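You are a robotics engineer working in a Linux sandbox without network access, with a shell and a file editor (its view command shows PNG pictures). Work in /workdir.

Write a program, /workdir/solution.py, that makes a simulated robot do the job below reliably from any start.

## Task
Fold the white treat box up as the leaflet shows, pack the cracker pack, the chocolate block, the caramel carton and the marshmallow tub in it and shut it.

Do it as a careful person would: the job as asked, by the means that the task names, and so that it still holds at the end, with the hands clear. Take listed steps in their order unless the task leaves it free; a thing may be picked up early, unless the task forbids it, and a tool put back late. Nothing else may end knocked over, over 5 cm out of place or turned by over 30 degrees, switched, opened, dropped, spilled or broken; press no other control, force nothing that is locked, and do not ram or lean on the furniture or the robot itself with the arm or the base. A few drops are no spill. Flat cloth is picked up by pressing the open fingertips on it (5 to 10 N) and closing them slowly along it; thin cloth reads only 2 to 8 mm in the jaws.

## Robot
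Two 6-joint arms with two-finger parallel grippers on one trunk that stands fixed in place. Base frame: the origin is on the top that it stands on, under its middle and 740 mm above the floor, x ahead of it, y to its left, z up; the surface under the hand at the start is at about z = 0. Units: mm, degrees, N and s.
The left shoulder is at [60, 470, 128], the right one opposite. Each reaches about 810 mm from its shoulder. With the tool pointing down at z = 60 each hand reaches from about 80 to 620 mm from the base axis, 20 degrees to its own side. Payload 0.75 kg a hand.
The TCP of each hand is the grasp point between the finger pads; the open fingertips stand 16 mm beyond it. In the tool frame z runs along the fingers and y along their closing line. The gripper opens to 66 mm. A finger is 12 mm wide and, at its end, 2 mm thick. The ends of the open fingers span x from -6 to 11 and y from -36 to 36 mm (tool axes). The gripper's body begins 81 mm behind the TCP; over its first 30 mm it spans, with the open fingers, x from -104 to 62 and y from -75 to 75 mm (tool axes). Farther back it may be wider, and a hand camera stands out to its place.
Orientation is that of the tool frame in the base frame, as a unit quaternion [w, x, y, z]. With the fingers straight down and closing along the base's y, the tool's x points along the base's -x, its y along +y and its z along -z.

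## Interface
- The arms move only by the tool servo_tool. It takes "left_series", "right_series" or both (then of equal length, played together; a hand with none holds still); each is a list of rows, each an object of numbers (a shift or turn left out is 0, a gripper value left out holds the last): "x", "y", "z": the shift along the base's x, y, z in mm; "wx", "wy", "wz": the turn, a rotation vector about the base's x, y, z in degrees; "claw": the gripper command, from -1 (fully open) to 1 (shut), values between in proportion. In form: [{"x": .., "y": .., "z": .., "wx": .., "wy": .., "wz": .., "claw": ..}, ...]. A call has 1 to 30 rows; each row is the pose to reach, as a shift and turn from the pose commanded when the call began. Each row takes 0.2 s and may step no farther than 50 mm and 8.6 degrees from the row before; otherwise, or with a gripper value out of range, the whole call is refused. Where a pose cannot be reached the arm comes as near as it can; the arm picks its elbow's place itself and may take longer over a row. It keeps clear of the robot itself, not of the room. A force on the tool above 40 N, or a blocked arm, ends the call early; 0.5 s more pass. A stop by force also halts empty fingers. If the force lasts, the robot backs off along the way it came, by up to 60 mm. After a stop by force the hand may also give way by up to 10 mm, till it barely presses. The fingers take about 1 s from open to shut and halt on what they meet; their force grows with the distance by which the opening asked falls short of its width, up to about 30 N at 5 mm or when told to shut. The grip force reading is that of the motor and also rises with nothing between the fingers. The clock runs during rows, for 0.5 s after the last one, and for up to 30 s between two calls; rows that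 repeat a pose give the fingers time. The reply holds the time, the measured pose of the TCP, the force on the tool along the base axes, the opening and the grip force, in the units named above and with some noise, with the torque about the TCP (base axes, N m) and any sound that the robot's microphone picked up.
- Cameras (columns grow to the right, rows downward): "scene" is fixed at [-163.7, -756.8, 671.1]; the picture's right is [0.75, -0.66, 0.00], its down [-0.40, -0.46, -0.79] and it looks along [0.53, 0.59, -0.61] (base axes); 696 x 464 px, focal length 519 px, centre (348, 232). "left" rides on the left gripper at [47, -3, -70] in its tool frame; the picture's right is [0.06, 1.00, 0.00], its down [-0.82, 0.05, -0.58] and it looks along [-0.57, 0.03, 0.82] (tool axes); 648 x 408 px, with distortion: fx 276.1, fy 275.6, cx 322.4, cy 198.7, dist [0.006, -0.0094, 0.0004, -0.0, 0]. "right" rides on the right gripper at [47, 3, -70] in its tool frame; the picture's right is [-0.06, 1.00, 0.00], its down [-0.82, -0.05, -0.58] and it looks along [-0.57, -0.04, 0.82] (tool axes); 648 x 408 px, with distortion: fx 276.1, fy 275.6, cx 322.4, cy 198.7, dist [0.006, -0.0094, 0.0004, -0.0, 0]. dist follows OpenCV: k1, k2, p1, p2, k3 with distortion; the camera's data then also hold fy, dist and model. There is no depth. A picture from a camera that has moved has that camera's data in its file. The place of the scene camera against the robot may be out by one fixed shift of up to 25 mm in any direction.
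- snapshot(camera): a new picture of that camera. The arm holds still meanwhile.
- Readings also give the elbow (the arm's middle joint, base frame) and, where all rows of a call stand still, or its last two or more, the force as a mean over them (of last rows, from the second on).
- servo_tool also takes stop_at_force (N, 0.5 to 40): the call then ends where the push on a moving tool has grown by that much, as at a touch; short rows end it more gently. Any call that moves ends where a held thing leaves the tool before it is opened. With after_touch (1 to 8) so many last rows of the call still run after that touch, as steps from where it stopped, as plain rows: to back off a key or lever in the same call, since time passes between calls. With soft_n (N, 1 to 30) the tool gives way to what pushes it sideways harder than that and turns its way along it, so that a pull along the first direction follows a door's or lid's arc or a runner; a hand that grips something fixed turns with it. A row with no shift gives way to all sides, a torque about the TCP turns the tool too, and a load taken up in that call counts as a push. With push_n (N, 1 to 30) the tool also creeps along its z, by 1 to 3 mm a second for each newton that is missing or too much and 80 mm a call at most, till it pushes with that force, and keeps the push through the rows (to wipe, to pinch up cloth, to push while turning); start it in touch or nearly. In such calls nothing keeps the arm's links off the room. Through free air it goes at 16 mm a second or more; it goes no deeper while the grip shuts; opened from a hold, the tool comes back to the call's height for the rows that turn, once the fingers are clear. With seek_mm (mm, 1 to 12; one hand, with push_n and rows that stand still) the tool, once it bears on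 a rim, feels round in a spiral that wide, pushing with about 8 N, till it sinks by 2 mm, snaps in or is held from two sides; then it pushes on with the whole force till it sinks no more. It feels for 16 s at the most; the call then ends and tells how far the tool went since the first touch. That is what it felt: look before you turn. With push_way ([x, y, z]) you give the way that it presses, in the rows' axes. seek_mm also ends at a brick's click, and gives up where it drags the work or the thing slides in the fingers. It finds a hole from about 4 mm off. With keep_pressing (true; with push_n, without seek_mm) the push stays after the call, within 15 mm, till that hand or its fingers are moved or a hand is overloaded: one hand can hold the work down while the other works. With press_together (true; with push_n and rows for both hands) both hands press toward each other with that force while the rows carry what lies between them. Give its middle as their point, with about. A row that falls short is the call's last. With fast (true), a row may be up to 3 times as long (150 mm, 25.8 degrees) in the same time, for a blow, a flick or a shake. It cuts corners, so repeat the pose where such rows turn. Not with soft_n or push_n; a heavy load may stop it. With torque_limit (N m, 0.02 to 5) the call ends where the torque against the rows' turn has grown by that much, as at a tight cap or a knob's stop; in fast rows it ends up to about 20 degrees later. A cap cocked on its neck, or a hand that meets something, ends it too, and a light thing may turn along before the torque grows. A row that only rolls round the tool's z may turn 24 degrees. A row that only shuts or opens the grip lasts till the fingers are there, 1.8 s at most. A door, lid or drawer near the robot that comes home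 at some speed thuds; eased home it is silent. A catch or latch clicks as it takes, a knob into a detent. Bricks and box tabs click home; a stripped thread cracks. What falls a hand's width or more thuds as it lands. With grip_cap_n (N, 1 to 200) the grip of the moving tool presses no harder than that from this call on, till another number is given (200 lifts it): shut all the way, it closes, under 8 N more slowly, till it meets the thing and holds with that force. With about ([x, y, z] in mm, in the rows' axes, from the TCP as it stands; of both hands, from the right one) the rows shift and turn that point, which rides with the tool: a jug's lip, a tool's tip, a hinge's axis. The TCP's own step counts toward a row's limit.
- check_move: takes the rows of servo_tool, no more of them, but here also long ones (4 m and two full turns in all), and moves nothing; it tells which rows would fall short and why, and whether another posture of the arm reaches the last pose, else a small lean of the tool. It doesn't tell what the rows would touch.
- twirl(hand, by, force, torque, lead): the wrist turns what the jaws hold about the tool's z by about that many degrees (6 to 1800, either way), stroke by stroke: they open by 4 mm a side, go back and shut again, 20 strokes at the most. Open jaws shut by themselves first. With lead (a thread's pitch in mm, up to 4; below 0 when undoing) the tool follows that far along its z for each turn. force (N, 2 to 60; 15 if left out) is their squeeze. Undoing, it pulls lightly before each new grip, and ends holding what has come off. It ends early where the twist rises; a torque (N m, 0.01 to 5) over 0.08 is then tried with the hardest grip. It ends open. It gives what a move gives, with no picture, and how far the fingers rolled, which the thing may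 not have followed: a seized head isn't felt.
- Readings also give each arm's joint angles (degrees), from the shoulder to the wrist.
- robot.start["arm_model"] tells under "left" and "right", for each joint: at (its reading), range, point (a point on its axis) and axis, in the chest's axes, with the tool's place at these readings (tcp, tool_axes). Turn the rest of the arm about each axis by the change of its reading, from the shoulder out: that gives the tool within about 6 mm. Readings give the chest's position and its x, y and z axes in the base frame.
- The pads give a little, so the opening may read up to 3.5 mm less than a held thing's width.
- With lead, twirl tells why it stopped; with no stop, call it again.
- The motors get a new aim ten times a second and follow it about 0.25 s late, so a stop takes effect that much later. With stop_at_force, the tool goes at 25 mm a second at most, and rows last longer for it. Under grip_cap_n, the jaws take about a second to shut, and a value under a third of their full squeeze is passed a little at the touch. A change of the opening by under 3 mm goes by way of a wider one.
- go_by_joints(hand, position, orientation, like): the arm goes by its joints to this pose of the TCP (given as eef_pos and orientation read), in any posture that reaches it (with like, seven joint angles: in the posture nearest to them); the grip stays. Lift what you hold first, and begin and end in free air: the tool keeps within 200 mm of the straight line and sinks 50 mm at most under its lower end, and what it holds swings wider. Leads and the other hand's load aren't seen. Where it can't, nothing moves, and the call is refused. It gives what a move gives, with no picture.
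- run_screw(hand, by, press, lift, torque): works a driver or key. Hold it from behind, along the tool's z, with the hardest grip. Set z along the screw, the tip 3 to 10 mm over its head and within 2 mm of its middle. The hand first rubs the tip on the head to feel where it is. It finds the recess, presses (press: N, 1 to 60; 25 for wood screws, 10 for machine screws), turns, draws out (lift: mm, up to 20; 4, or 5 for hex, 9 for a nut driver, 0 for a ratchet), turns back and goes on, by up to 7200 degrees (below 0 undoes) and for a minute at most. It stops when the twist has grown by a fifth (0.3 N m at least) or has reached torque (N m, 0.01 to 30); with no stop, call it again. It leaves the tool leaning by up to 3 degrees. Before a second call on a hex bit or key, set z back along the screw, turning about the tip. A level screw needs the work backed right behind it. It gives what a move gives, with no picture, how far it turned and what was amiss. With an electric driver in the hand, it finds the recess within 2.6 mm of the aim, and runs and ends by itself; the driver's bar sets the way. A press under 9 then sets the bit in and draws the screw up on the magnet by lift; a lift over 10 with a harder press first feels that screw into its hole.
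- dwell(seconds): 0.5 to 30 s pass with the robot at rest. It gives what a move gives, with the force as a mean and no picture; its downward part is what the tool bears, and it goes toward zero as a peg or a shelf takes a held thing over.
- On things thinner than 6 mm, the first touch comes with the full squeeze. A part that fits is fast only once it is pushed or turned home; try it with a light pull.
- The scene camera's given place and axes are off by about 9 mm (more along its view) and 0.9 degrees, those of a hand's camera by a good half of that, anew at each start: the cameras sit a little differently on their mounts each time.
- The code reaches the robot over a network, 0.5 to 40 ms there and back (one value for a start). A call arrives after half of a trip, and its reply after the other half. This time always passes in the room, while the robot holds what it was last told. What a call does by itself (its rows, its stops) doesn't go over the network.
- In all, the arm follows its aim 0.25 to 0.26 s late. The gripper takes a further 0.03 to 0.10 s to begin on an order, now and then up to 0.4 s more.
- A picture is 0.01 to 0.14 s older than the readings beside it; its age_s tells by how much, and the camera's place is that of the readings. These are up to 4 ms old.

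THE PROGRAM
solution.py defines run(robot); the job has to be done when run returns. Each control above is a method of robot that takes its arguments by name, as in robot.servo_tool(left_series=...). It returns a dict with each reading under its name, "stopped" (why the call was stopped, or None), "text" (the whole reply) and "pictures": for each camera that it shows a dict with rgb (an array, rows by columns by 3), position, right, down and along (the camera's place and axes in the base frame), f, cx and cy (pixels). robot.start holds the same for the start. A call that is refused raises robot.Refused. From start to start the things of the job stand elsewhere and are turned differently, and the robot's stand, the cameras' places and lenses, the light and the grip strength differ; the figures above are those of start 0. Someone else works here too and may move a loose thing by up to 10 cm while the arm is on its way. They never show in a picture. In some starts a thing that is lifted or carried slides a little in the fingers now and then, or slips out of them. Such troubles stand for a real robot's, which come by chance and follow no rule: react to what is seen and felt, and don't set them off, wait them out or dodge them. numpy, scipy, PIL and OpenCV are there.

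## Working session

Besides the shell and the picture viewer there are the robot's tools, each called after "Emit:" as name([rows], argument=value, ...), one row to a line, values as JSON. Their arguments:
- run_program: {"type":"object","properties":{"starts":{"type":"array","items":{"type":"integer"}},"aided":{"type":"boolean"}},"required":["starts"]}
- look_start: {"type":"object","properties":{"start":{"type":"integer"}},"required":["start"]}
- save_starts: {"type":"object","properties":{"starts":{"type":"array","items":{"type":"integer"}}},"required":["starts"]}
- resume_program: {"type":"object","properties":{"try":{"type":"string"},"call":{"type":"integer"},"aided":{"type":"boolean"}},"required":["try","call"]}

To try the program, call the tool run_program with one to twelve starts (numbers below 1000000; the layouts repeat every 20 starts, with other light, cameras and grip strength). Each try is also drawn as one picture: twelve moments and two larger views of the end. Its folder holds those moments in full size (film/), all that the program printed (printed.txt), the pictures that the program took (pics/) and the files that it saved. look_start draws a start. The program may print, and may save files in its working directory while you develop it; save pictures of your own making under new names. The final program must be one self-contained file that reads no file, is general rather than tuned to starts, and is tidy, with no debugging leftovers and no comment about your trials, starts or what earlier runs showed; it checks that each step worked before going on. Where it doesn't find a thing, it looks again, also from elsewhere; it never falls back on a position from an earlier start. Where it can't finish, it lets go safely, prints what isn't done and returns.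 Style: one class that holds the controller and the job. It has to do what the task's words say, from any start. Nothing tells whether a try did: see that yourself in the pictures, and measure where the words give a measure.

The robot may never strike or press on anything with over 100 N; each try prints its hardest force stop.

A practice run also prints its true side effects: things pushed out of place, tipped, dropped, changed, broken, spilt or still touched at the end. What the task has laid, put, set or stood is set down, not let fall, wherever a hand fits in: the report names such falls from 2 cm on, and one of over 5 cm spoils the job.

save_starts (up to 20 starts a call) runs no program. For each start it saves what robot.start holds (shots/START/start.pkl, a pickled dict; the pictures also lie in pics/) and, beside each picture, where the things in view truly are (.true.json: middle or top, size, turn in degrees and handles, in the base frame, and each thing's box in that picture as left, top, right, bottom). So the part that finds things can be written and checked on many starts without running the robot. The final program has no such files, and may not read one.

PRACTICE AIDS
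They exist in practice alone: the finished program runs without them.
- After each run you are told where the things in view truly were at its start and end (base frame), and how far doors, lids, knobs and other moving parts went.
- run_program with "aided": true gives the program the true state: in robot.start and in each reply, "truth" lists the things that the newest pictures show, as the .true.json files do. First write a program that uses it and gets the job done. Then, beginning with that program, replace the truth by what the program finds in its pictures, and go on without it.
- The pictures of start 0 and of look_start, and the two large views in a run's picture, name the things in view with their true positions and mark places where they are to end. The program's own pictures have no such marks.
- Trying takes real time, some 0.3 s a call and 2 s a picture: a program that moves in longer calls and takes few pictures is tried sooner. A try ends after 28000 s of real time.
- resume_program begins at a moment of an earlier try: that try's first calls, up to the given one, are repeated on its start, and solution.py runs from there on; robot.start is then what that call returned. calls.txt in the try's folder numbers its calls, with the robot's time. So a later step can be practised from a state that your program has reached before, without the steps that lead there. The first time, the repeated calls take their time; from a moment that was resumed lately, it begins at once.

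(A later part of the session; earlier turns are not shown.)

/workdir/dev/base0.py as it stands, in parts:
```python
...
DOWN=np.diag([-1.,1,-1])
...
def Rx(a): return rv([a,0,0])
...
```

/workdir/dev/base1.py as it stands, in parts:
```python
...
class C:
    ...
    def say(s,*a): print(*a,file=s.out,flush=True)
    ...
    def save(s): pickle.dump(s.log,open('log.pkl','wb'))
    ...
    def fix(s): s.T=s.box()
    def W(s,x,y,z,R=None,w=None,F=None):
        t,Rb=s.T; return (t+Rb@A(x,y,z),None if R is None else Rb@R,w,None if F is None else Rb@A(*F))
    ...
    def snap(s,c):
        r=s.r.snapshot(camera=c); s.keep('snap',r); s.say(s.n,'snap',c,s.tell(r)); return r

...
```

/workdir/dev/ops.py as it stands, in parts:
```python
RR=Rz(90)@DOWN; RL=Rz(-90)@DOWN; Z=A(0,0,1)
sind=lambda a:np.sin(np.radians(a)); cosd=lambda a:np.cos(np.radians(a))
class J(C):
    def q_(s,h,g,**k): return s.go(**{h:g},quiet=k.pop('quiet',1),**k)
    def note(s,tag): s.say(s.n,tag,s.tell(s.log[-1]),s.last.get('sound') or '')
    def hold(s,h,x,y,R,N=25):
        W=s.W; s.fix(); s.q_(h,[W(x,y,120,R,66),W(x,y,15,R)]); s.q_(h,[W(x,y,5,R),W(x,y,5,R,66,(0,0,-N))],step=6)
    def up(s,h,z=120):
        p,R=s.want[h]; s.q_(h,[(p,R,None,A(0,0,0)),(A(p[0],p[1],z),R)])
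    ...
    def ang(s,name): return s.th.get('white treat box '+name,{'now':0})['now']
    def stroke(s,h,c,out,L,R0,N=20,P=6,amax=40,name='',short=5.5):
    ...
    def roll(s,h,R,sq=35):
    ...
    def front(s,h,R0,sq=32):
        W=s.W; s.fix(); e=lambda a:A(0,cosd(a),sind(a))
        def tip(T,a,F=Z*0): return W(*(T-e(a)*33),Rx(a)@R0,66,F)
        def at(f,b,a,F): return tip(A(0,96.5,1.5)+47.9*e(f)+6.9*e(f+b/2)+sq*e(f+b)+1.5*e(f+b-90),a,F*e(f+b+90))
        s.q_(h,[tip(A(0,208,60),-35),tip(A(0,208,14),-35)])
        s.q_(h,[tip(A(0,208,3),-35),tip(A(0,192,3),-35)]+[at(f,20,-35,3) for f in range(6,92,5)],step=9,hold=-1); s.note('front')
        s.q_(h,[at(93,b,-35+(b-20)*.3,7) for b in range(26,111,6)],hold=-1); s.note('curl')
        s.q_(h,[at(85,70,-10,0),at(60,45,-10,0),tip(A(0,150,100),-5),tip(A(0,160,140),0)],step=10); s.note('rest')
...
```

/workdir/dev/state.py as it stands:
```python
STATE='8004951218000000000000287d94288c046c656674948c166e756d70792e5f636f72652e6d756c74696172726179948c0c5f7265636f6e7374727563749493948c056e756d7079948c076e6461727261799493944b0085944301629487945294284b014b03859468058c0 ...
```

```bash
cd /workdir/dev; cat ops.py; echo ------; cat e9.py; echo -----; cat mk.sh st.py last.sh dry.py geo.py
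```

```text
RR=Rz(90)@DOWN; RL=Rz(-90)@DOWN; Z=A(0,0,1)
sind=lambda a:np.sin(np.radians(a)); cosd=lambda a:np.cos(np.radians(a))
class J(C):
    def q_(s,h,g,**k): return s.go(**{h:g},quiet=k.pop('quiet',1),**k)
    def note(s,tag): s.say(s.n,tag,s.tell(s.log[-1]),s.last.get('sound') or '')
    def hold(s,h,x,y,R,N=25):
        W=s.W; s.fix(); s.q_(h,[W(x,y,120,R,66),W(x,y,15,R)]); s.q_(h,[W(x,y,5,R),W(x,y,5,R,66,(0,0,-N))],step=6)
    def up(s,h,z=120):
        p,R=s.want[h]; s.q_(h,[(p,R,None,A(0,0,0)),(A(p[0],p[1],z),R)])
    def drag(s,h,x,y,R,goal,yaw=0):
        s.hold(h,x,y,R,12); s.T=(A(*goal,0),Rz(yaw)); s.q_(h,s.W(x,y,5,R,66,(0,0,-12)),step=10,turn=3); s.up(h); s.snap(h); s.fix()
    def scoop(s,h,c,out,L,R0,r,end,tilt=-25,F=8,mid=30):
        """outer fingertip runs in under the raised edge, then round the crease"""
        c=A(*c,1.5); out=A(*out,0); ax=np.cross(out,Z); W=s.W; s.fix()
        def at(u,z,a,f=Z*0):
            R=rv(ax*a); return W(*(c+out*u+Z*z-R@out*33),R@R0,66,f)
        s.q_(h,[at(L+8,60,tilt),at(L+8,14,tilt)]); P=[at(L+8,3,tilt),at(L-8,3,tilt)]
        for th in np.arange(mid,end+1,5.): P.append(at(r*cosd(th),r*sind(th),tilt,F*(Z*cosd(th)-out*sind(th))))
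        s.q_(h,P,step=5,hold=-1); s.note('scoop'); s.q_(h,[at(r*cosd(end)+15,r+10,tilt),at(30,L+30,tilt/2)],step=10); s.note('rest')
    def ear(s,h,sx,sy,R,lean=15,end=150,r=34):
        W=s.W; s.fix(); c=A(sx*(91.5+40*sind(lean)),sy*93.3,0)
        def at(th,o,z=24): return W(*(c+r*A(-sx*sind(th),sy*cosd(th),0)+o*A(sx*cosd(th),sy*sind(th),0)+Z*(z+r*sind(th)*sind(lean))),R,3)
        s.q_(h,[at(0,25,90),at(0,25)]); s.snap(h); s.q_(h,[at(t,11) for t in range(0,end+1,10)],step=8); s.note('ear')
        s.q_(h,[at(end-30,11,30),at(end-50,11,90)]); s.note('rest')
    def crease(s,c,out,R0):
        c=A(*c,3); out=A(*out,0); ax=np.cross(out,Z)
        def at(a,w,d,F=0,cl=None,z=0,P=0):
            R=rv(ax*a); return s.W(*(c-out*d+R@out*w/2+Z*z),R@R0,cl,-Z*F-out*P)
        return at
    def over(s,h,c,out,L,R0,d=44,end=176,N=20,r=27):
        at=s.crease(c,out,R0); s.fix()
        s.q_(h,[at(0,66,d,0,66,60),at(0,66,d,0,66,15)]); s.q_(h,[at(0,66,d),at(0,66,d,N),at(12,66,d,N),at(22,66,d,N)],step=6,turn=4,hold=-1); P=[]
        for th in np.linspace(80,end,17):
            v=A(r*cosd(th)+1.5*sind(th)+d,r*sind(th)-1.5*cosd(th)-1.5); w=np.hypot(*v); P.append(at(np.degrees(np.arctan2(v[1],v[0])),w,d,N,w-4*sind(th)))
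        s.q_(h,P[:8],hold=-1); s.note('over'); s.q_(h,P[8:],hold=2); s.note('over')
        s.q_(h,[at(15,w,d,0,z=3),at(15,w,d-12,0,z=25),at(0,w,d-25,0,z=60)],step=8); s.note('rest')
    def ang(s,name): return s.th.get('white treat box '+name,{'now':0})['now']
    def stroke(s,h,c,out,L,R0,N=20,P=6,amax=40,name='',short=5.5):
        at=s.crease(c,out,R0); s.fix(); s.q_(h,at(0,66,10,0,66,60)); s.snap(h); s.fix(); th0=s.ang(name)
        def chord(th): return A(L*cosd(th)+1.5*sind(th)+d,L*sind(th)-1.5*cosd(th)-1.5)
        flat=th0<4; w0=57 if flat else 60; d=w0-L*cosd(th0); log=[]
        def tell(r): log.append('%.0f w%.1f g%.0f N%.0f'%(s.ang(name),r[h+'_grip_width'],r[h+'_finger_force'],r[h+'_force'][2])); return r
        if flat:
            s.q_(h,[at(-5,66,d+5,z=15)]); s.q_(h,[at(-5,66,d+5,z=2.7),at(-5,66,d+5,3,z=2.7)],step=6)
            s.q_(h,at(-5,59,d+4,3,59,z=2.2),hold=1); s.q_(h,at(-5,59,d+4,N,z=2.2)); d+=2
            r=tell(s.q_(h,[at(a,w0,d,N,np.interp(a,[-5,-1],[58,48]),z=max(0,-w0*sind(a)-3),P=np.interp(a,[-5,-2],[0,P])) for a in np.linspace(-5,0,11)],hold=-1)); a0=-3.5
        else:
            a0=-1.5; s.q_(h,[at(a0,66,d,z=15)]); s.q_(h,[at(a0,66,d),at(a0,66,d,N)],step=6); r=tell(s.q_(h,at(a0,w0,d,N,w0-short,P=P),jaw=4,hold=1))
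        if th0<25: d=r[h+'_grip_width']-L*cosd(th0)+.5
        hh=chord(th0)@[-sind(a0),cosd(a0)]; path=[]; a=0; w=w0
        for th in np.arange(th0+6,131,3):
            v=chord(th); n=np.hypot(*v); u=np.degrees(np.arctan2(v[1],v[0])-np.arcsin(min(hh/n,.8)))
            if u>amax and th-amax<34: break
            u=min(u,amax); path.append((u,v@[cosd(u),sind(u)]-1))
        for part in np.array_split(path,2):
            if r['stopped']: break
            r=tell(s.q_(h,[at(a,w,d,N,w-short,P=P) for a,w in part],hold=-1)); a,w=part[-1]
        s.q_(h,[at(a-12,w,d,6,z=1),at(5,66,d,0,66,z=3)],jaw=8); s.q_(h,at(0,66,10,0,66,z=60)); s.note(' | '.join(log)+' rest %.0f'%s.ang(name))
    def fold(s,h,name,c,o,L,R):
        s.say('#',name)
        for k in range(6):
            s.stroke(h,c,o,L,R,name=name)
            if s.ang(name)>58: return
        raise Exception('not folded')
    def roll(s,h,R,sq=35):
        W=s.W; s.fix(); e=lambda a:A(0,cosd(a),sind(a))
        def at(f,b,w=None,F=0,o=1.5,z=0):
            T=A(0,96.5,1.5+z)+47.9*e(f)+6.9*e(f+b/2)+sq*e(f+b)+o*e(f+b-90); w=w or min(50,99-T[1])
            return W(*(T+A(0,w/2,0)),R,w,F*e(f+b+90))
        s.q_(h,[at(45,40,50,z=50,o=25),at(45,40,50,o=25,z=-3)]); s.snap(h)
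        s.q_(h,[at(f,42,50,4) for f in range(46,95,6)],hold=-1); s.note('up')
        for bs in (range(48,95,6),range(96,125,6),range(126,155,6),range(156,181,6)):
            s.q_(h,[at(92,b,50 if b<100 else None,8 if b<130 else 4) for b in bs],hold=-1,quiet=0)
        s.q_(h,(s.want[h][0],R,0),hold=3,quiet=0); s.note('shut'); s.snap('right')
        s.q_(h,(s.want[h][0],R,40,Z*0),hold=2); s.up(h); s.note('rest'); s.snap('right')
    def front(s,h,R0,sq=32):
        W=s.W; s.fix(); e=lambda a:A(0,cosd(a),sind(a))
        def tip(T,a,F=Z*0): return W(*(T-e(a)*33),Rx(a)@R0,66,F)
        def at(f,b,a,F): return tip(A(0,96.5,1.5)+47.9*e(f)+6.9*e(f+b/2)+sq*e(f+b)+1.5*e(f+b-90),a,F*e(f+b+90))
        s.q_(h,[tip(A(0,208,60),-35),tip(A(0,208,14),-35)])
        s.q_(h,[tip(A(0,208,3),-35),tip(A(0,192,3),-35)]+[at(f,20,-35,3) for f in range(6,92,5)],step=9,hold=-1); s.note('front')
        s.q_(h,[at(93,b,-35+(b-20)*.3,7) for b in range(26,111,6)],hold=-1); s.note('curl')
        s.q_(h,[at(85,70,-10,0),at(60,45,-10,0),tip(A(0,150,100),-5),tip(A(0,160,140),0)],step=10); s.note('rest')
    def over(s,h,c,out,L,R0,d0=38,end=176,N=18,r=28):
        at=s.crease(c,out,R0); s.fix(); d=d0
        s.q_(h,[at(0,66,d,0,66,65)]); s.snap(h); s.fix(); s.q_(h,at(0,66,d,0,66,15),step=15); s.q_(h,[at(0,66,d),at(0,66,d,N),at(12,66,d,N),at(24,64,d,N,62)],step=6,turn=4,hold=-1); P=[]
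        for th in np.linspace(80,end,20):
            d=np.interp(th,[138,165],[d0,max(d0,L+7)]); z=np.interp(th,[135,145],[0,2])
            v=A(r*cosd(th)+1.5*sind(th)+d,r*sind(th)-1.5*cosd(th)-1.5-z); w=np.hypot(*v); P.append(at(np.degrees(np.arctan2(v[1],v[0])),w,d,N,w-4*sind(th),z))
        s.q_(h,P[:12],hold=-1); s.note('over'); s.q_(h,P[12:],hold=2); s.note('over')
        s.q_(h,[at(0,w,d,0,z=14),at(0,w,d-12,0,z=32),at(0,w,d-25,0,z=65)],step=8); s.note('rest')
    def over(s,h,c,out,L,R0,d=41,end=162,N=18,r=27):
        at=s.crease(c,out,R0); s.fix()
        s.q_(h,[at(0,66,d,0,66,65)]); s.snap(h); s.fix(); s.q_(h,at(0,66,d,0,66,15),step=15); s.q_(h,[at(0,66,d),at(0,66,d,N),at(12,66,d,N),at(24,64,d,N,62)],step=6,turn=4,hold=-1); P=[]
        for th in np.linspace(80,end,20):
            v=A(r*cosd(th)+1.5*sind(th)+d,r*sind(th)-1.5*cosd(th)-1.5); w=np.hypot(*v); a=np.degrees(np.arctan2(v[1],v[0])); P.append(at(a,w,d,N,w-3*sind(th)))
        s.q_(h,P,hold=2,on=3,quiet=0)
        s.q_(h,[at(a,w,d,0,z=6),at(10,w,d-8,0,z=28),at(0,w,d-25,0,z=65)],step=8,on=2); s.note('rest')
    def ear(s,h,sx,sy,R0,lean=0,end=150,r=45):
        W=s.W; s.fix(); c=A(sx*(91.5+15*sind(lean)),sy*93.3,0); R=rv(A(-15*sy,26*sx,0))@R0
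        def at(th,o,z=14): return W(*(c+r*A(-sx*sind(th),sy*cosd(th),0)+o*A(sx*cosd(th),sy*sind(th),0)+Z*(z+r*sind(th)*sind(lean))),R,3)
        s.q_(h,[at(0,35,90),at(0,20)]); s.snap(h)
        for ts in ((0,10,20),(30,40,50,60),range(70,end+1,10)): s.q_(h,[at(t,np.interp(t,[0,90,150],[3,8,22]),14+t*.1) for t in ts],step=8,hold=-1); s.note('ear')
        s.q_(h,[at(end-30,20,36),at(end-50,20,90)]); s.note('rest')
    def over(s,h,name,c,out,L,R0,end=168,N=20):
        at=s.crease(c,out,R0); s.fix()
        s.q_(h,[at(0,66,40,0,66,65)]); s.snap(h); s.fix(); d=min(L+8,64-L*cosd(s.ang(name))); r=min(d-16,L-9)
        s.q_(h,[at(0,66,d-7,0,66,55),at(0,66,d-7,0,66,15)],step=15); s.q_(h,[at(0,66,d,z=6),at(0,66,d),at(0,66,d,N)],step=6); P=[(12,66),(22,66)]
        for th in np.linspace(100,end,16):
            v=A(r*cosd(th)+1.5*sind(th)+d,r*sind(th)-1.5*cosd(th)-1.5); P.append((np.degrees(np.arctan2(v[1],v[0])),min(66,np.hypot(*v))))
        s.q_(h,[at(a,w,d,N,w-3) for a,w in P],turn=4,hold=2,on=3,quiet=0)
        s.q_(h,[at(a,w,d,N/2,min(66,w+3)) for a,w in P[::-2]]+[at(0,66,d,N/2,66)],on=2); s.q_(h,[at(0,66,d,0,z=3),at(0,66,d-10,z=15),at(0,66,d-20,z=65)],step=15); s.note('rest')
------
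def run(robot):
    b=J(robot,STATE); W=b.W
    try:
        HL=Rx(-30)@RL; HR=Rx(30)@RR
        b.over('right','left side',(91.5,20),(1,0),47.8,RR); b.over('right','right side',(-91.5,40),(-1,0),47.8,RR)
        b.hold('right',0,-80,HR,15); b.q_('left',W(0,160,120,RL,3))
        for sx in (1,-1): b.ear('left',sx,1,RL,lean=0,end=150)
        b.up('right',40); b.q_('left',W(0,170,120,DOWN,66))
        if min(b.ang('left front ear'),b.ang('right front ear'))<50: return
        b.stroke('left',(0,147),(0,1),50.3,DOWN,name='inner wall',short=7)
        b.hold('right',0,-115,HR,20)
        b.front('left',DOWN); b.snap('right')
        b.roll('left',DOWN)
    finally: b.save()
-----
#!/bin/bash
cd /workdir/dev; cat base0.py base1.py "$@" > ../solution.py
import sys,pickle,glob
L=pickle.load(open(glob.glob(f'/workdir/runs/{sys.argv[1]}*/log.pkl')[0],'rb'))
l=[l for l in L if l['n']==int(sys.argv[2])][-1]
open('/workdir/dev/state.py','w').write('STATE=%r\n'%l['state'].hex())
#!/bin/bash
# last.sh npics cols scale
cd /workdir; d=$(ls -d runs/* | tail -1); cat $d/out.txt | sed -E 's/ [A-Z]+=-?0\b//g'; n=${1:-4}
[ $n -gt 0 ] && python3 dev/mont.py tmp/a.png ${2:-2} ${3:-.8} r $(ls $d/pics/*.png | tail -$n)
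exit 0
# kinematic dry run of solution.py: catches unreachable poses, refused rows, near collisions
import sys,pickle,json,glob,numpy as np,os
sys.path.insert(0,'/workdir'); sys.path.insert(0,'/workdir/dev'); os.chdir('/workdir/tmp')
import solution as S, base0 as K, geo
from scipy.spatial import cKDTree
class R:
    Refused=Exception
    def __init__(s,st):
        s.start=pickle.load(open(f'/workdir/shots/{st}/start.pkl','rb')); s.start['truth']=sum([json.load(open(f))['things'] for f in glob.glob(f'/workdir/shots/{st}/pics/*.true.json')],[]); s.n=0
        if len(sys.argv)>2: s.start=[l for l in pickle.load(open(glob.glob(f'/workdir/runs/{sys.argv[2]}*/log.pkl')[0],'rb')) if l['n']<=int(sys.argv[3]) and 'left_eef_pos' in l][-1]; s.n=int(sys.argv[3])
        s.p={h:(np.array(s.start[h+'_eef_pos']),K.q2R(s.start[h+'_orientation'])) for h in K.SH}; s.q={h:np.delete(s.start[h+'_joint angles'],2) for h in K.SH}; s.cur=dict(s.start)
        if 'state' in s.start: s.p=dict(pickle.loads(s.start['state'])[0])
    def servo_tool(s,**k):
        s.n+=1; p0=dict(s.p); N=max(len(k.get(h+'_series',[])) for h in K.SH); m=dict(gap=99,z=99,xmax=0,pole=99,dq=0,q4=99)
        for i in range(N):
            for h in K.SH:
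                if h+'_series' not in k: continue
                r=k[h+'_series'][i]; n=(p0[h][0]+[r[c] for c in 'xyz'],K.rv([r['w'+c] for c in 'xyz'])@p0[h][1])
                assert np.linalg.norm(n[0]-s.p[h][0])<50 and np.linalg.norm(K.vr(n[1]@s.p[h][1].T))<8.6,(s.n,i)
                s.p[h]=n; q=K.ik(h,*n,s.q[h]); m['dq']=max(m['dq'],abs(q-s.q[h]).max()); m['q4']=min(m['q4'],abs(q[4])); s.q[h]=q
                s.cur[h+'_joint angles']=np.insert(q,2,0); s.cur[h+'_eef_pos']=n[0]; s.cur[h+'_orientation']=K.Rot.from_matrix(n[1]).as_quat()[[3,0,1,2]]; s.cur[h+'_grip_width']=min(66,(1-r['claw'])*33+9)
            B={h:(geo.BODY+[0,0,16])@s.p[h][1].T+s.p[h][0] for h in K.SH}; a=np.vstack(list(B.values()))
            m['gap']=min(m['gap'],cKDTree(B['left']).query(B['right'])[0].min()); m['z']=min(m['z'],a[:,2].min()); m['xmax']=max(m['xmax'],(a[:,0]-.7*a[:,2]).max()); m['pole']=min(m['pole'],np.hypot(a[:,0]+.3*a[:,2],a[:,1]).min()-30)
        bad={k:round(v) for k,v in m.items() if (v>dict(xmax=425,dq=22)[k] if k in('xmax','dq') else v<15)}
        if bad: print(s.n,bad)
        return dict(s.cur)
    def snapshot(s,camera): s.n+=1; return dict(s.cur)
    def dwell(s,seconds): s.n+=1; return dict(s.cur)
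S.run(R(int(sys.argv[1]))); print('dry ok')
# rough hand model for offline clearance checks (tip frame)
import numpy as np
def boxpts(x0,x1,y0,y1,z0,z1,s=14):
    g=np.stack(np.meshgrid(*[np.linspace(a,b,int(abs(b-a)/s)+2) for a,b in ((x0,x1),(y0,y1),(z0,z1))],indexing='ij'),-1); m=np.ones(g.shape[:3],bool); m[1:-1,1:-1,1:-1]=0; return g[m]
BODY=np.vstack([boxpts(-32,32,-75,75,-115,-90),boxpts(32,62,-22,22,-125,-80),boxpts(-110,-32,-25,25,-160,-100),boxpts(-32,32,-35,35,-235,-115)])
def fingers(w):
    return np.array([[sx*(6+21*b/62),sy*(w/2+t*(2+20*b/62)),-b] for b in (0,10,20,30,45,62) for sx in (-1,0,1) for sy in (-1,1) for t in (0,1)])
```

View /workdir/start0/pics/000_scene.png

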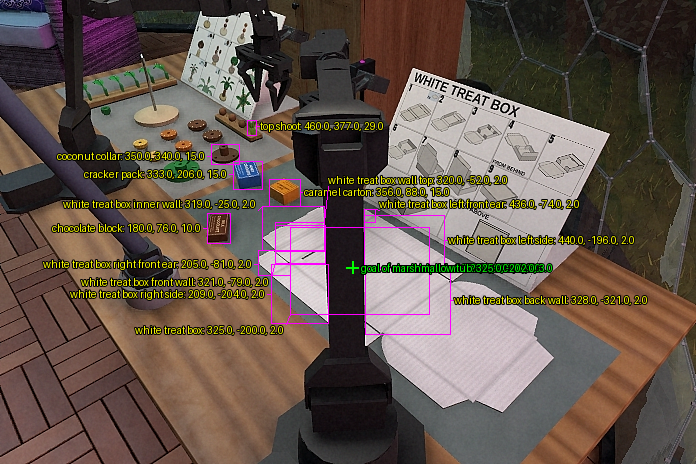

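```bash
cd /workdir; ls runs; ls runs/027*; cat runs/027*/out.txt | tail -40; ls tmp; cat dev/util.py dev/mont.py; cat shots/10/pics/*scene.true.json | python3 -c "
import json,sys
d=json.load(sys.stdin)
for k,v in d.items():
    if k!='things': print(k,v)
for t in d['things']: print(t)
"
```

```text
002_start0
003_start10
003_start11
003_start30
004_start10
005_start10
006_start10
007_start10
008_start10
009_start10
010_start10
011_start10
012_start10
013_start10
014_start10
015_start10
016_start10
017_start10
018_start10
019_start10
020_start10
021_start10
022_start10
023_start10
024_start10
025_start10
026_start10
027_start10
calls.txt
film
film.png
log.pkl
out.txt
pics
printed.txt
solution.py
87 snap right box [238, -81, 2] 179 t0 LS=78 RS=80 RFE=-2 RBE=-2
90 R [55.6 19.6 14.2] off [ 9.5 -0.4 7.2] F[ 1 -2 29] w19.4 g7 | box [238, -81, 2] 179 t0 LS=149 LFE=-29 LBE=-29 
92 rest box [235, -83, 2] 180 t0 LS=85 LFE=-11 LBE=-11 
94 snap right box [235, -83, 2] 180 t0 
97 R [-50.4 38.5 15.2] off [-5.2 -1.2 8.2] F[ 2 1 34] w19.7 g9 | box [235, -83, 2] 180 t0 RS=151 RFE=-35 RBE=-36 
98 R [-50.2 38.5 14.4] off [-4.9 -1.1 7.4] F[-4 -9 33] w19.1 g7 | box [235, -83, 2] 180 t0 RFE=-42 RBE=-43 
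100 rest box [235, -83, 2] 179 t0 RS=88 RFE=-23 RBE=-23 
105 snap left box [237, -81, 1] 179 t0 
106 ear box [237, -81, 1] 179 t0 LFE=19 
107 ear box [237, -81, 1] 179 t0 LFE=55 
108 ear box [237, -81, 1] 179 t0 LFE=147 
109 rest box [237, -81, 1] 179 t0 LS=82 LFE=73 
111 snap left box [237, -81, 1] 179 t0 RS=78 RFE=-10
112 ear box [237, -81, 1] 179 t0 RS=85 RFE=20 
113 ear box [237, -81, 1] 179 t0 RS=88 RFE=54 
114 ear box [237, -81, 1] 179 t0 RFE=146 
115 rest box [237, -81, 1] 179 t0 RS=84 RFE=73 
119 snap left box [237, -81, 2] 179 t0 
128 2 w53.5 g15 N21 | 12 w50.5 g11 N20 | 4 w41.6 g0 N17 rest 4 box [237, -86, 2] 179 t0 IW=4 
130 R [ 1. -117. 7.] off [ 1.5 -0.2 2. ] F[-3 -2 0] w65.4 g1 | box [238, -85, 2] 178 t0  stopped in row 7 (right hand):  at 43 N (the readi
132 L [ -0.9 179.8 20.3] off [ -0.9 122.6 -85.2] F[ 3 -4 0] w65.5 g0 | box [238, -85, 2] 178 t0  stopped in row 5 (left hand):  at 40 N (the readin
132 front box [238, -85, 2] 178 t0  
133 curl box [238, -85, 2] 178 t0  
134 rest box [238, -85, 2] 178 t0  
135 snap right box [238, -85, 2] 178 t0 
137 snap left box [238, -85, 2] 178 t0 
138 up box [238, -85, 2] 178 t0  
139 L [-2.6 84.5 43.4] off [ -2.6 4.8 -11. ] F[0 0 4] w50.4 g0 | box [238, -85, 2] 178 t0  
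140 L [-1.7 85.4 23.5] off [ -1.6 6.8 -11.9] F[-1 -1 3] w40.3 g0 | box [238, -85, 2] 178 t0  
141 L [-0.2 91.2 10. ] off [ -0.2 6.5 -10.8] F[ 6 -16 -3] w29.0 g0 | box [238, -85, 2] 178 t0  
142 L [ 0.9 98.3 9.7] off [ 0.9 4.9 -4.4] F[ 6 -15 -2] w11.5 g0 | box [238, -85, 2] 178 t0  
143 L [ 0.5 98.5 9.8] off [ 0.5 5.2 -4.3] F[-1 3 -4] w0.0 g20 | box [238, -85, 2] 178 t0  
143 shut box [238, -85, 2] 178 t0  
144 snap right box [238, -85, 2] 178 t0 
146 rest box [238, -85, 2] 178 t0  
147 snap right box [238, -85, 2] 178 t0 
a.png
b.png
lay.png
log.pkl
m0.png
m12.png
m18.png
m6.png
out.txt
tab.py
tab2.py
import numpy as np,pickle,cv2,json,glob
from base0 import *
np.set_printoptions(precision=2,suppress=True,linewidth=200)
def camRT(p): 
    R=np.column_stack([p['right'],p['down'],p['along']]); u,_,v=np.linalg.svd(R); return np.array(p['position'],float),u@v
def proj(p,c,R,X):
    Y=(X-c)@R; z=Y[...,2]; x=Y[...,0]/z; y=Y[...,1]/z
    if 'dist' in p:
        k1,k2,p1,p2,k3=p['dist']; r=np.minimum(x*x+y*y,3); g=1+r*(k1+r*(k2+r*k3))
        x,y=x*g+2*p1*x*y+p2*(r+2*x*x),y*g+p1*(r+2*y*y)+2*p2*x*y
    return np.stack([p['f']*x+p['cx'],p.get('fy',p['f'])*y+p['cy']],-1),z
LOC={'':(0,0),'back wall':(0,-120.8),'front wall':(0,120.8),'inner wall':(0,174.9),'wall top':(0,148.1),'left back ear':(115.5,-120.3),'right back ear':(-115.5,-120.3),'left front ear':(115.5,122.4),'right front ear':(-115.5,122.4),'left side':(115.6,0),'right side':(-115.6,0),'lid':(0,-236),'lid flap':(0,-347),'left lid wing':(106,-239),'right lid wing':(-106,-239)}
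def flatpose(truths):
    th={t['name']:t for t in truths}
    a=[];b=[]
    for k,v in LOC.items():
        n=('white treat box '+k).strip()
        if n in th: a.append(v); b.append(th[n]['centre'][:2])
    a=np.array(a);b=np.array(b); A=a-a.mean(0);B=b-b.mean(0)
    y=np.degrees(np.arctan2((A[:,0]*B[:,1]-A[:,1]*B[:,0]).sum(),(A*B).sum())); R=Rz(y)
    return np.r_[b.mean(0)-R[:2,:2]@a.mean(0),0],R
def rect(p,c,R,s=2,xr=(-160,160),yr=(-390,220),z=3):
    # image: columns = -y, rows = -x
    X,Y=np.meshgrid(np.arange(xr[1],xr[0],-1/s),np.arange(yr[1],yr[0],-1/s),indexing='ij')
    uv,d=proj(p,c,R,np.stack([X,Y,X*0+z],-1)); uv[d<=0]=-9
    return cv2.remap(p['rgb'],uv[...,0].astype('f4'),uv[...,1].astype('f4'),cv2.INTER_CUBIC),uv
import sys,cv2,numpy as np
# mont.py out cols scale [r] files...
out=sys.argv[1]; cols=int(sys.argv[2]); sc=float(sys.argv[3]); fs=sys.argv[4:]
rot=fs[0]=='r'
if rot: fs=fs[1:]
ims=[]
for f in fs:
    im=cv2.imread(f)
    if rot and 'scene' not in f: im=im[::-1,::-1].copy()
    im=cv2.resize(im,None,fx=sc,fy=sc,interpolation=cv2.INTER_AREA if sc<1 else cv2.INTER_CUBIC)
    cv2.putText(im,f.split('/')[-1][:-4],(4,14),0,.45,(0,255,255),1); ims.append(im)
H=max(i.shape[0] for i in ims);W=max(i.shape[1] for i in ims)
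ims=[cv2.copyMakeBorder(i,0,H-i.shape[0],0,W-i.shape[1],0) for i in ims]
while len(ims)%cols: ims.append(ims[0]*0)
cv2.imwrite(out,np.vstack([np.hstack(ims[k:k+cols]) for k in range(0,len(ims),cols)]))
time_s 0.0
{'name': 'white treat box', 'centre': [231.0, -58.0, 2.0], 'size': [183.0, 193.0, 3.0], 'yaw': 179.0, 'tilt': 0, 'foot_top_z': [0.0, 3.0], 'box': [369, 202, 467, 300]}
{'name': 'cracker pack', 'centre': [262.0, 212.0, 15.0], 'size': [70.0, 52.0, 30.0], 'yaw': -36.0, 'tilt': 0, 'foot_top_z': [0.0, 30.0], 'box': [335, 164, 364, 191]}
{'name': 'white treat box inside', 'top': [231.0, -59.0, 3.0], 'size': [156.0, 156.0], 'yaw': 179.0}
{'name': 'chocolate block', 'centre': [365.0, 211.0, 10.0], 'size': [74.0, 40.0, 19.0], 'yaw': -32.0, 'tilt': 0, 'foot_top_z': [0.0, 19.0], 'box': [359, 139, 389, 162]}
{'name': 'caramel carton', 'centre': [356.0, 350.0, 15.0], 'size': [52.0, 46.0, 30.0], 'yaw': -102.0, 'tilt': 0, 'foot_top_z': [0.0, 30.0], 'box': [321, 107, 346, 134]}
{'name': 'marshmallow tub', 'centre': [55.0, 145.0, 18.0], 'size': [54.0, 54.0, 36.0], 'yaw': 95.0, 'tilt': 0, 'foot_top_z': [0.0, 36.0], 'box': [307, 240, 328, 261]}
{'name': 'white treat box lid flap', 'centre': [228.0, -405.0, 2.0], 'handles': [[228.0, -417.0, 2.0]], 'moves': 'turns', 'axis': [-1.0, 0.01, 0.0], 'pivot': [228.0, -385.0, 2.0], 'now': 0.0, 'shut_open': [90.0, 0.0], 'box': [495, 308, 541, 362]}
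{'name': 'white treat box left lid wing', 'centre': [335.0, -298.0, 2.0], 'handles': [[348.0, -309.0, 2.0]], 'moves': 'turns', 'axis': [-0.01, -1.0, 0.0], 'pivot': [316.0, -295.0, 2.0], 'now': 0.0, 'shut_open': [90.0, 0.0], 'box': [482, 260, 536, 305]}
{'name': 'coconut collar', 'centre': [350.0, 440.0, 15.0], 'size': [70.0, 69.0, 30.0], 'yaw': -90.0, 'tilt': 0, 'foot_top_z': [0.0, 30.0], 'box': [295, 91, 320, 116]}
{'name': 'top shoot', 'centre': [460.0, 477.0, 29.0], 'size': [21.0, 19.0, 45.0], 'yaw': -90.0, 'tilt': 0, 'foot_top_z': [7.0, 52.0], 'box': [319, 56, 326, 68]}
{'name': 'large trunk ring', 'centre': [375.0, 545.0, 8.0], 'size': [50.0, 48.0, 16.0], 'yaw': -90.0, 'tilt': 0, 'foot_top_z': [0.0, 16.0], 'box': [276, 64, 294, 82]}
{'name': 'white treat box lid', 'centre': [229.0, -294.0, 2.0], 'moves': 'turns', 'axis': [-1.0, 0.01, 0.0], 'pivot': [230.0, -202.0, 2.0], 'now': 0.0, 'shut_open': [90.0, 0.0], 'box': [439, 261, 534, 358]}
{'name': 'small coconut', 'centre': [460.0, 529.0, 21.0], 'size': [21.0, 20.0, 28.0], 'yaw': -90.0, 'tilt': 0, 'foot_top_z': [7.0, 35.0], 'box': [305, 48, 313, 57]}
{'name': 'medium trunk ring', 'centre': [290.0, 545.0, 8.0], 'size': [42.0, 40.0, 16.0], 'yaw': -90.0, 'tilt': 0, 'foot_top_z': [0.0, 16.0], 'box': [257, 87, 273, 103]}
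{'name': 'palm crown', 'centre': [230.0, 440.0, 13.0], 'size': [86.0, 85.0, 26.0], 'yaw': -90.0, 'tilt': 0, 'foot_top_z': [0.0, 26.0], 'box': [263, 119, 295, 150]}
{'name': 'small coconut', 'centre': [460.0, 581.0, 21.0], 'size': [21.0, 20.0, 28.0], 'yaw': -90.0, 'tilt': 0, 'foot_top_z': [7.0, 35.0]}
```

```bash
cd /workdir/dev; python3 st.py 027 115; cat > e9.py <<'E'
def run(robot):
    b=J(robot,STATE); W=b.W
    try:
        HL=Rx(-30)@RL; HR=Rx(30)@RR
        b.up('right',40); b.q_('left',W(0,170,120,DOWN,66))
        for k in range(5):
            b.stroke('left',(0,147),(0,1),50.3,DOWN,name='inner wall',short=7)
            if b.ang('inner wall')+b.ang('wall top')>15: break
        b.hold('right',0,-105,HR,15)
        b.front('left',DOWN); b.snap('right')
        b.roll('left',DOWN)
    finally: b.save()
E
./mk.sh state.py ops.py e9.py; python3 - <<'E'
import pickle
L=pickle.load(open('/workdir/runs/027_start10/log.pkl','rb'))
names={}
for l in L:
    for t in l.get('truth',[]): names[t['name']]=t
for n,t in names.items():
    if 'treat' in n: print(n,t.get('now'),t.get('shut_open'),t.get('pivot'))
E
```

```text
white treat box None None None
white treat box inside None None None
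white treat box left side 81.8 [90.0, 0.0] [330.0, -87.0, 2.0]
white treat box left front ear 73.2 [90.0, 0.0] [336.0, 6.0, 26.0]
white treat box left back ear -11.1 [90.0, 0.0] [331.0, -180.0, 26.0]
white treat box front wall -0.0 [90.0, 0.0] [241.0, 12.0, 2.0]
white treat box wall top 0.3 [90.0, 0.0] [242.0, 60.0, 2.0]
white treat box back wall 0.0 [90.0, 0.0] [236.0, -181.0, 2.0]
white treat box inner wall 3.8 [90.0, 0.0] [242.0, 67.0, 2.0]
white treat box right side 84.3 [90.0, 0.0] [147.0, -82.0, 2.0]
white treat box right front ear 73.1 [90.0, 0.0] [147.0, 11.0, 26.0]
white treat box right back ear -22.5 [90.0, 0.0] [142.0, -175.0, 26.0]
white treat box lid 0.0 [90.0, 0.0] [234.0, -229.0, 2.0]
white treat box left lid wing 0.1 [90.0, 0.0] [319.0, -323.0, 2.0]
white treat box right lid wing 0.1 [90.0, 0.0] [145.0, -319.0, 2.0]
```

Emit:
resume_program(try="027_start10", call=115, aided=true)

```text
start 10: the program ran to its end; ended at 289 s after 41 calls; force stops 0; side effects: treat box back is still touched; picture: runs/028_start10/film.png
truly, at the start (base frame, mm): white treat box middle [231.0, -58.0, 2.0], turned 179.0 degrees; cracker pack middle [262.0, 212.0, 15.0], turned -36.0 degrees; white treat box inside top [231.0, -59.0, 3.0], turned 179.0 degrees; chocolate block middle [365.0, 211.0, 10.0], turned -32.0 degrees; caramel carton middle [356.0, 350.0, 15.0], turned -102.0 degrees; marshmallow tub middle [55.0, 145.0, 18.0], turned 95.0 degrees; white treat box lid flap middle [228.0, -405.0, 2.0], turned to 0.0 degrees (shut 90.0, open 0.0); white treat box left lid wing middle [335.0, -298.0, 2.0], turned to 0.0 degrees (shut 90.0, open 0.0); coconut collar middle [350.0, 440.0, 15.0], turned -90.0 degrees; top shoot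 middle [460.0, 477.0, 29.0], turned -90.0 degrees; large trunk ring middle [375.0, 545.0, 8.0], turned -90.0 degrees; white treat box lid middle [229.0, -294.0, 2.0], turned to 0.0 degrees (shut 90.0, open 0.0); small coconut middle [460.0, 529.0, 21.0], turned -90.0 degrees; medium trunk ring middle [290.0, 545.0, 8.0], turned -90.0 degrees; palm crown middle [230.0, 440.0, 13.0], turned -90.0 degrees; small coconut middle [460.0, 581.0, 21.0], turned -90.0 degrees
truly, at the end (base frame, mm): white treat box middle [238.0, -93.0, 1.0], turned 178.0 degrees; cracker pack middle [262.0, 212.0, 15.0], turned -36.0 degrees; white treat box inside top [238.0, -95.0, 3.0], turned 178.0 degrees; chocolate block middle [365.0, 211.0, 10.0], turned -32.0 degrees; caramel carton middle [356.0, 350.0, 15.0], turned -102.0 degrees; marshmallow tub middle [55.0, 145.0, 18.0], turned 95.0 degrees; white treat box back wall middle [235.0, -214.0, 1.0], turned to 0.1 degrees (shut 90.0, open 0.0); white treat box inner wall middle [241.0, 21.0, 62.0], turned to 69.9 degrees (shut 90.0, open 0.0); white treat box left back ear middle [334.0, -215.0, 25.0], turned to -11.3 degrees (shut 90.0, open 0.0); white treat box wall top middle [242.0, 36.0, 42.0], turned to 12.7 degrees (shut 90.0, open 0.0); white treat box right back ear middle [132.0, -208.0, 25.0], turned to -22.5 degrees (shut 90.0, open 0.0); white treat box front wall middle [241.0, 19.0, 20.0], turned to 50.5 degrees (shut 90.0, open 0.0); white treat box lid middle [232.0, -329.0, 2.0], turned to 0.2 degrees (shut 90.0, open 0.0); white treat box right front ear middle [177.0, 5.0, 27.0], turned to 84.5 degrees (shut 90.0, open 0.0); white treat box left front ear middle [306.0, 2.0, 28.0], turned to 82.9 degrees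 (shut 90.0, open 0.0); white treat box left side middle [332.0, -96.0, 26.0], turned to 84.7 degrees (shut 90.0, open 0.0)
truly, parts that move: white treat box lid flap turns from 90 (shut) to 0 (open) degrees: 0 at the start, 0 to 0 on the way, 0 at the end; white treat box left lid wing turns from 90 (shut) to 0 (open) degrees: 0 at the start, 0 to 0.1 on the way, 0.1 at the end; white treat box lid turns from 90 (shut) to 0 (open) degrees: 0 at the start, -0.6 to 0.2 on the way, 0.2 at the end; white treat box left side turns from 90 (shut) to 0 (open) degrees: 78 at the start, 78 to 149.1 on the way, 84.7 at the end; white treat box left front ear turns from 90 (shut) to 0 (open) degrees: -0.7 at the start, -29 to 146.8 on the way, 82.9 at the end; white treat box left back ear turns from 90 (shut) to 0 (open) degrees: -0.6 at the start, -29.4 to -0.6 on the way, -11.3 at the end; white treat box front wall turns from 90 (shut) to 0 (open) degrees: 0.1 at the start, -0.2 to 91 on the way, 50.5 at the end; white treat box wall top turns from 90 (shut) to 0 (open) degrees: -0 at the start, -0 to 31.9 on the way, 12.7 at the end
```

```bash
cd /workdir/dev; ./last.sh 4 2 .8
```

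```text
119 snap left box [237, -81, 2] 179 t0 LS=82 RS=84 LFE=73 RFE=73 LBE=-11 RBE=-22
128 1 w52.0 g10 N22 | 15 w48.7 g11 N20 | 34 w47.6 g9 N20 rest 12 box [236, -87, 2] 179 t0 IW=12 
130 snap left box [236, -87, 2] 179 t0 
137 12 w56.9 g10 N19 | 28 w51.1 g8 N20 | 48 w46.5 g2 N19 rest 21 box [237, -95, 2] 179 t0 IW=21 
141 front box [238, -93, 4] 178 t1 LS=78 RS=82 LFE=87 RFE=88 FW=81 WT=7 IW=34 
142 curl box [238, -93, 1] 178 t0 LFE=92 RFE=95 FW=91 WT=14 IW=88 
143 rest box [238, -93, 1] 178 t0 LFE=78 RFE=80 FW=48 WT=3 IW=44 
144 snap right box [238, -93, 1] 178 t0 
146 snap left box [238, -93, 1] 178 t0 
147 up box [238, -93, 1] 178 t0 LFE=88 RFE=89 FW=86 WT=5 IW=57 
148 L [-0.1 80.9 52.5] off [-0.2 1.1 -1.8] F[ 2 -2 10] w49.8 g0 | box [238, -93, 1] 178 t0 LFE=92 FW=90 WT=10 IW=88 
149 L [-0.5 80. 36.8] off [-0.5 1.4 1.5] F[ 2 -8 12] w41.3 g2 | box [238, -93, 1] 178 t0 LS=82 RFE=91 WT=15 IW=106 
150 L [-0.4 81.7 33.2] off [-0.4 -3. 12.4] F[ 1 -4 5] w31.1 g12 | box [238, -93, 1] 178 t0 LFE=90 IW=114 
151 L [-0.4 85.8 33.3] off [-0.4 -7.5 19.2] F[ 4 -16 10] w22.8 g22 | box [238, -93, 1] 178 t0 LS=85 WT=23 IW=118 
152 L [ 0.1 88.6 32.2] off [ 0.1 -4.7 18.1] F[ 2 -4 13] w16.2 g17 | box [238, -93, 1] 178 t0 WT=32 IW=124 
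152 shut box [238, -93, 1] 178 t0  
153 snap right box [238, -93, 1] 178 t0 
155 rest box [238, -93, 1] 178 t0 LFE=83 RFE=84 FW=50 WT=13 IW=70 
156 snap right box [238, -93, 1] 178 t0 
```

View /workdir/tmp/a.png

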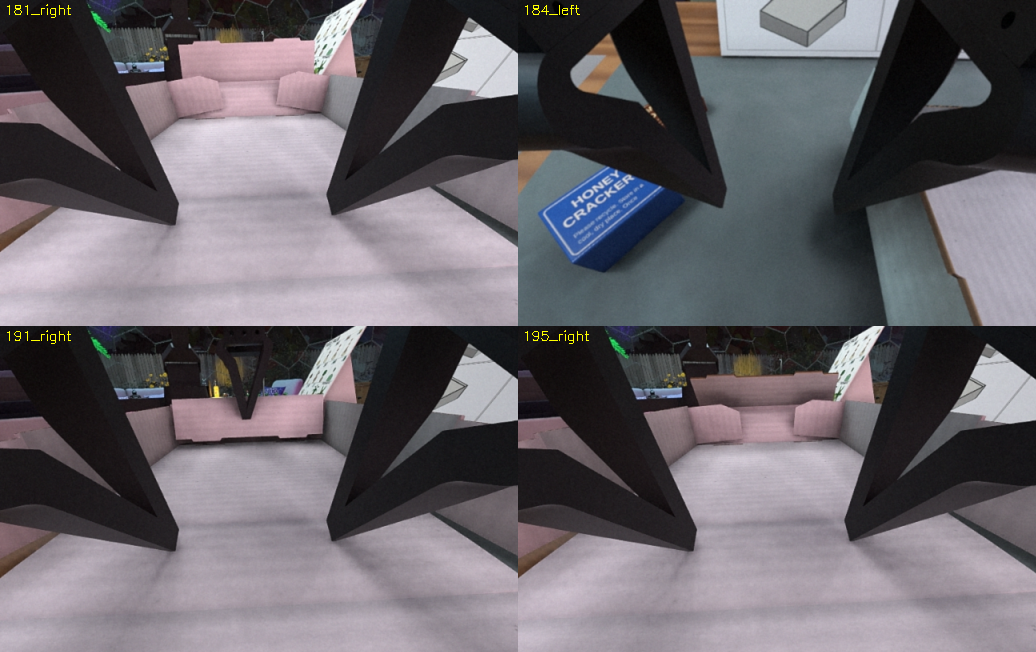

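```bash
cd /workdir/dev; python3 st.py 028 143; cat > e9.py <<'E'
class K(J):
    def roll(s,h,R,sq=40):
        W=s.W; s.fix(); e=lambda a:A(0,cosd(a),sind(a))
        def at(f,b,w=None,F=0,o=1.5,z=0,D=0):
            T=A(0,96.5,1.5+z)+47.9*e(f)+6.9*e(f+np.interp(b,[40,130,180],[3,15,70]))+sq*e(f+b)+o*e(f+b-90); w=w or min(56,98-T[1])
            return W(*(T+A(0,w/2,0)),R,w,F*e(f+b+90)-Z*D)
        s.q_(h,[at(45,44,56,z=50,o=25),at(45,44,56,o=25,z=-3)])
        s.q_(h,[at(f,50,56,3) for f in range(46,93,6)],hold=-1); s.note('up')
        for bs in (range(56,95,6),range(96,125,6),range(126,145,6),range(150,165,4),range(166,181,4)):
            s.q_(h,[at(91,b,56 if b<100 else None,7 if b<130 else 0,D=0 if b<130 else 8) for b in bs],hold=-1,quiet=0)
        s.q_(h,(s.want[h][0],R,0),hold=3,quiet=0); s.note('shut'); s.say(s.last['text'][-200:]); s.snap('right')
        s.q_(h,(s.want[h][0],R,0,-Z*20),hold=3,quiet=0); s.note('shut'); s.snap('right')
        s.q_(h,(s.want[h][0],R,30,Z*0),hold=2,quiet=0);  s.snap('right')
def run(robot):
    b=K(robot,STATE); W=b.W
    try:
        b.roll('left',DOWN)
    finally: b.save()
E
./mk.sh state.py ops.py e9.py
```

```text
(no output)
```

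Emit:
resume_program(try="028_start10", call=143, aided=true)

```text
start 10: the program ran to its end; ended at 289 s after 13 calls; force stops 0; side effects: treat box inner is still touched; treat box back is still touched; picture: runs/029_start10/film.png
truly, at the start (base frame, mm): white treat box middle [231.0, -58.0, 2.0], turned 179.0 degrees; cracker pack middle [262.0, 212.0, 15.0], turned -36.0 degrees; white treat box inside top [231.0, -59.0, 3.0], turned 179.0 degrees; chocolate block middle [365.0, 211.0, 10.0], turned -32.0 degrees; caramel carton middle [356.0, 350.0, 15.0], turned -102.0 degrees; marshmallow tub middle [55.0, 145.0, 18.0], turned 95.0 degrees; white treat box lid flap middle [228.0, -405.0, 2.0], turned to 0.0 degrees (shut 90.0, open 0.0); white treat box left lid wing middle [335.0, -298.0, 2.0], turned to 0.0 degrees (shut 90.0, open 0.0); coconut collar middle [350.0, 440.0, 15.0], turned -90.0 degrees; top shoot middle [460.0, 477.0, 29.0], turned -90.0 degrees; large trunk ring middle [375.0, 545.0, 8.0], turned -90.0 degrees; white treat box lid middle [229.0, -294.0, 2.0], turned to 0.0 degrees (shut 90.0, open 0.0); small coconut middle [460.0, 529.0, 21.0], turned -90.0 degrees; medium trunk ring middle [290.0, 545.0, 8.0], turned -90.0 degrees; palm crown middle [230.0, 440.0, 13.0], turned -90.0 degrees; small coconut middle [460.0, 581.0, 21.0], turned -90.0 degrees
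truly, at the end (base frame, mm): white treat box middle [238.0, -93.0, 2.0], turned 178.0 degrees; cracker pack middle [262.0, 212.0, 15.0], turned -36.0 degrees; white treat box inside top [238.0, -95.0, 4.0], turned 178.0 degrees; chocolate block middle [365.0, 211.0, 10.0], turned -32.0 degrees; caramel carton middle [356.0, 350.0, 15.0], turned -102.0 degrees; marshmallow tub middle [55.0, 145.0, 18.0], turned 95.0 degrees; white treat box front wall middle [241.0, 3.0, 27.0], turned to 89.9 degrees (shut 90.0, open 0.0); white treat box inner wall middle [241.0, -7.0, 32.0], turned to 118.2 degrees (shut 90.0, open 0.0); white treat box back wall middle [235.0, -214.0, 1.0], turned to 0.4 degrees (shut 90.0, open 0.0); white treat box wall top middle [241.0, 1.0, 53.0], turned to 49.8 degrees (shut 90.0, open 0.0); white treat box right front ear middle [178.0, 2.0, 28.0], turned to 89.6 degrees (shut 90.0, open 0.0); white treat box left front ear middle [304.0, -1.0, 28.0], turned to 89.6 degrees (shut 90.0, open 0.0); white treat box left back ear middle [333.0, -215.0, 25.0], turned to -11.3 degrees (shut 90.0, open 0.0); white treat box right back ear middle [132.0, -209.0, 25.0], turned to -22.5 degrees (shut 90.0, open 0.0); white treat box lid middle [232.0, -329.0, 2.0], turned to 0.2 degrees (shut 90.0, open 0.0); white treat box right side middle [146.0, -91.0, 26.0], turned to 87.8 degrees (shut 90.0, open 0.0)
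truly, parts that move: white treat box lid flap turns from 90 (shut) to 0 (open) degrees: 0 at the start, 0 to 0 on the way, 0 at the end; white treat box left lid wing turns from 90 (shut) to 0 (open) degrees: 0 at the start, 0 to 0 on the way, 0 at the end; white treat box lid turns from 90 (shut) to 0 (open) degrees: 0 at the start, 0 to 0.2 on the way, 0.2 at the end; white treat box back wall turns from 90 (shut) to 0 (open) degrees: 0.5 at the start, 0 to 1.3 on the way, 0.4 at the end; white treat box right front ear turns from 90 (shut) to 0 (open) degrees: 73.3 at the start, 73 to 94.7 on the way, 89.6 at the end; white treat box left back ear turns from 90 (shut) to 0 (open) degrees: -11.1 at the start, -11.3 to -11.1 on the way, -11.3 at the end; white treat box right back ear turns from 90 (shut) to 0 (open) degrees: -22.5 at the start, -22.5 to -22.5 on the way, -22.5 at the end; white treat box front wall turns from 90 (shut) to 0 (open) degrees: 0.2 at the start, -0.2 to 91 on the way, 89.9 at the end
```

```bash
cd /workdir/dev; ./last.sh 4 2 .8
```

```text
145 up box [238, -93, 1] 178 t0 LS=79 LFE=88 RFE=88 FW=82 WT=5 IW=56 LBE=-11 RBE=-22 
146 L [ 0.3 84.5 54. ] off [ 0.3 2.2 -1.6] F[-1 2 8] w55.8 g1 | box [238, -93, 1] 178 t0 FW=87 WT=10 IW=88 
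147 L [-0.3 81.5 34.1] off [-0.3 3.1 -2.6] F[ 3 -7 10] w39.4 g1 | box [238, -93, 1] 178 t0 LS=83 LFE=90 FW=90 WT=14 IW=112 
148 L [-0.4 81.6 28. ] off [-0.4 -1.3 4.6] F[-2 4 13] w32.0 g8 | box [238, -93, 1] 178 t0 WT=20 IW=116 
149 L [-0.3 85.4 26.6] off [-0.3 -2.2 10.7] F[ 3 -7 10] w23.7 g11 | box [238, -93, 1] 178 t0 LS=86 WT=30 IW=118 
150 L [-0.2 89.4 22.4] off [-0.2 -3.1 10.4] F[ 4 -12 8] w15.1 g16 | box [238, -93, 1] 178 t0 WT=41 IW=124 
151 L [-0.4 92.5 19.7] off [-0.4 -0. 7.8] F[-2 8 11] w8.5 g18 | box [238, -93, 1] 178 t0 RFE=90 WT=57 IW=122 
151 shut box [238, -93, 1] 178 t0  
allow a turn about the tool's z of: [240.0, -100.0]
chest position: [0.0, 0.0, 128.0]
chest axes: [[1.0, 0.0, 0.0003], [0.0, 1.0, -0.0002], [-0.0003, 0.0002, 1.0]]
stops so far: 2, the hardest at 41 N
152 snap right box [238, -93, 1] 178 t0 
153 L [-0.4 92.5 19.2] off [-0.4 -0. 7.3] F[ 2 -3 24] w8.3 g17 | box [238, -93, 1] 178 t0 LS=88 WT=60 IW=120 
153 shut box [238, -93, 1] 178 t0  
154 snap right box [238, -93, 1] 178 t0 
155 L [-2.9 94.6 8.3] off [-3.1 2.3 -3.6] F[ 0 -2 -5] w30.0 g1 | box [238, -93, 2] 178 t0 RS=88 WT=50 
156 snap right box [238, -93, 2] 178 t0 
```

```bash
cd /workdir/dev; python3 st.py 028 141; cat > e9.py <<'E'
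e=lambda a:A(0,cosd(a),sind(a))
class K(J):
    def curl(s,h,R0):
        W=s.W; s.fix()
        def tip(T,a,F=Z*0): return W(*(T-e(a)*33),Rx(a)@R0,66,F)
        def at(ph,r,a,F): return tip(A(0,96.5,49.4)+r*e(90+ph),a,F*e(180+ph))
        s.q_(h,[at(0,25,-35,3),at(5,16,-35,5)],step=5,hold=-1,quiet=0)
        for ps in (range(10,41,10),range(50,71,10),range(80,101,10),range(110,131,10)):
            s.q_(h,[at(p,np.interp(p,[30,130],[16,27]),np.interp(p,[10,130],[-35,0]),12) for p in ps],hold=-1,quiet=0)
        s.snap('right')
        s.q_(h,[at(90,27,0,0),at(30,27,-10,0),at(-30,35,-10,0),tip(A(0,150,100),-5),tip(A(0,160,140),0)],step=10); s.note('rest')
    def roll(s,h,R):
        W=s.W; s.fix()
        def at(f,ph,r,w=None,F=0,D=0,z=0):
            T=A(0,96.5,1.5+z)+47.9*e(f)+r*e(f+ph); w=w or min(56,98-T[1])
            return W(*(T+A(0,w/2,0)),R,w,F*e(f+ph+90)-Z*D)
        s.q_(h,[at(45,20,40,56,z=50),at(45,20,36,56)])
        s.q_(h,[at(f,70,30,56,4) for f in range(46,93,6)],hold=-1); s.note('up')
        for bs in (range(76,105,6),range(106,125,6),range(126,145,6),range(148,169,4)):
            s.q_(h,[at(91,b,np.interp(b,[80,160],[30,42]),56 if b<90 else None,8 if b<130 else 0,D=0 if b<130 else 8) for b in bs],hold=-1,quiet=0)
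        s.q_(h,(s.want[h][0],R,0),hold=3,quiet=0); s.note('shut'); s.snap('right')
        s.q_(h,(s.want[h][0],R,30,Z*0),hold=2,quiet=0);  s.snap('right')
def run(robot):
    b=K(robot,STATE); W=b.W
    try:
        b.curl('left',DOWN); b.roll('left',DOWN)
    finally: b.save()
E
./mk.sh state.py ops.py e9.py
```

```text
(no output)
```

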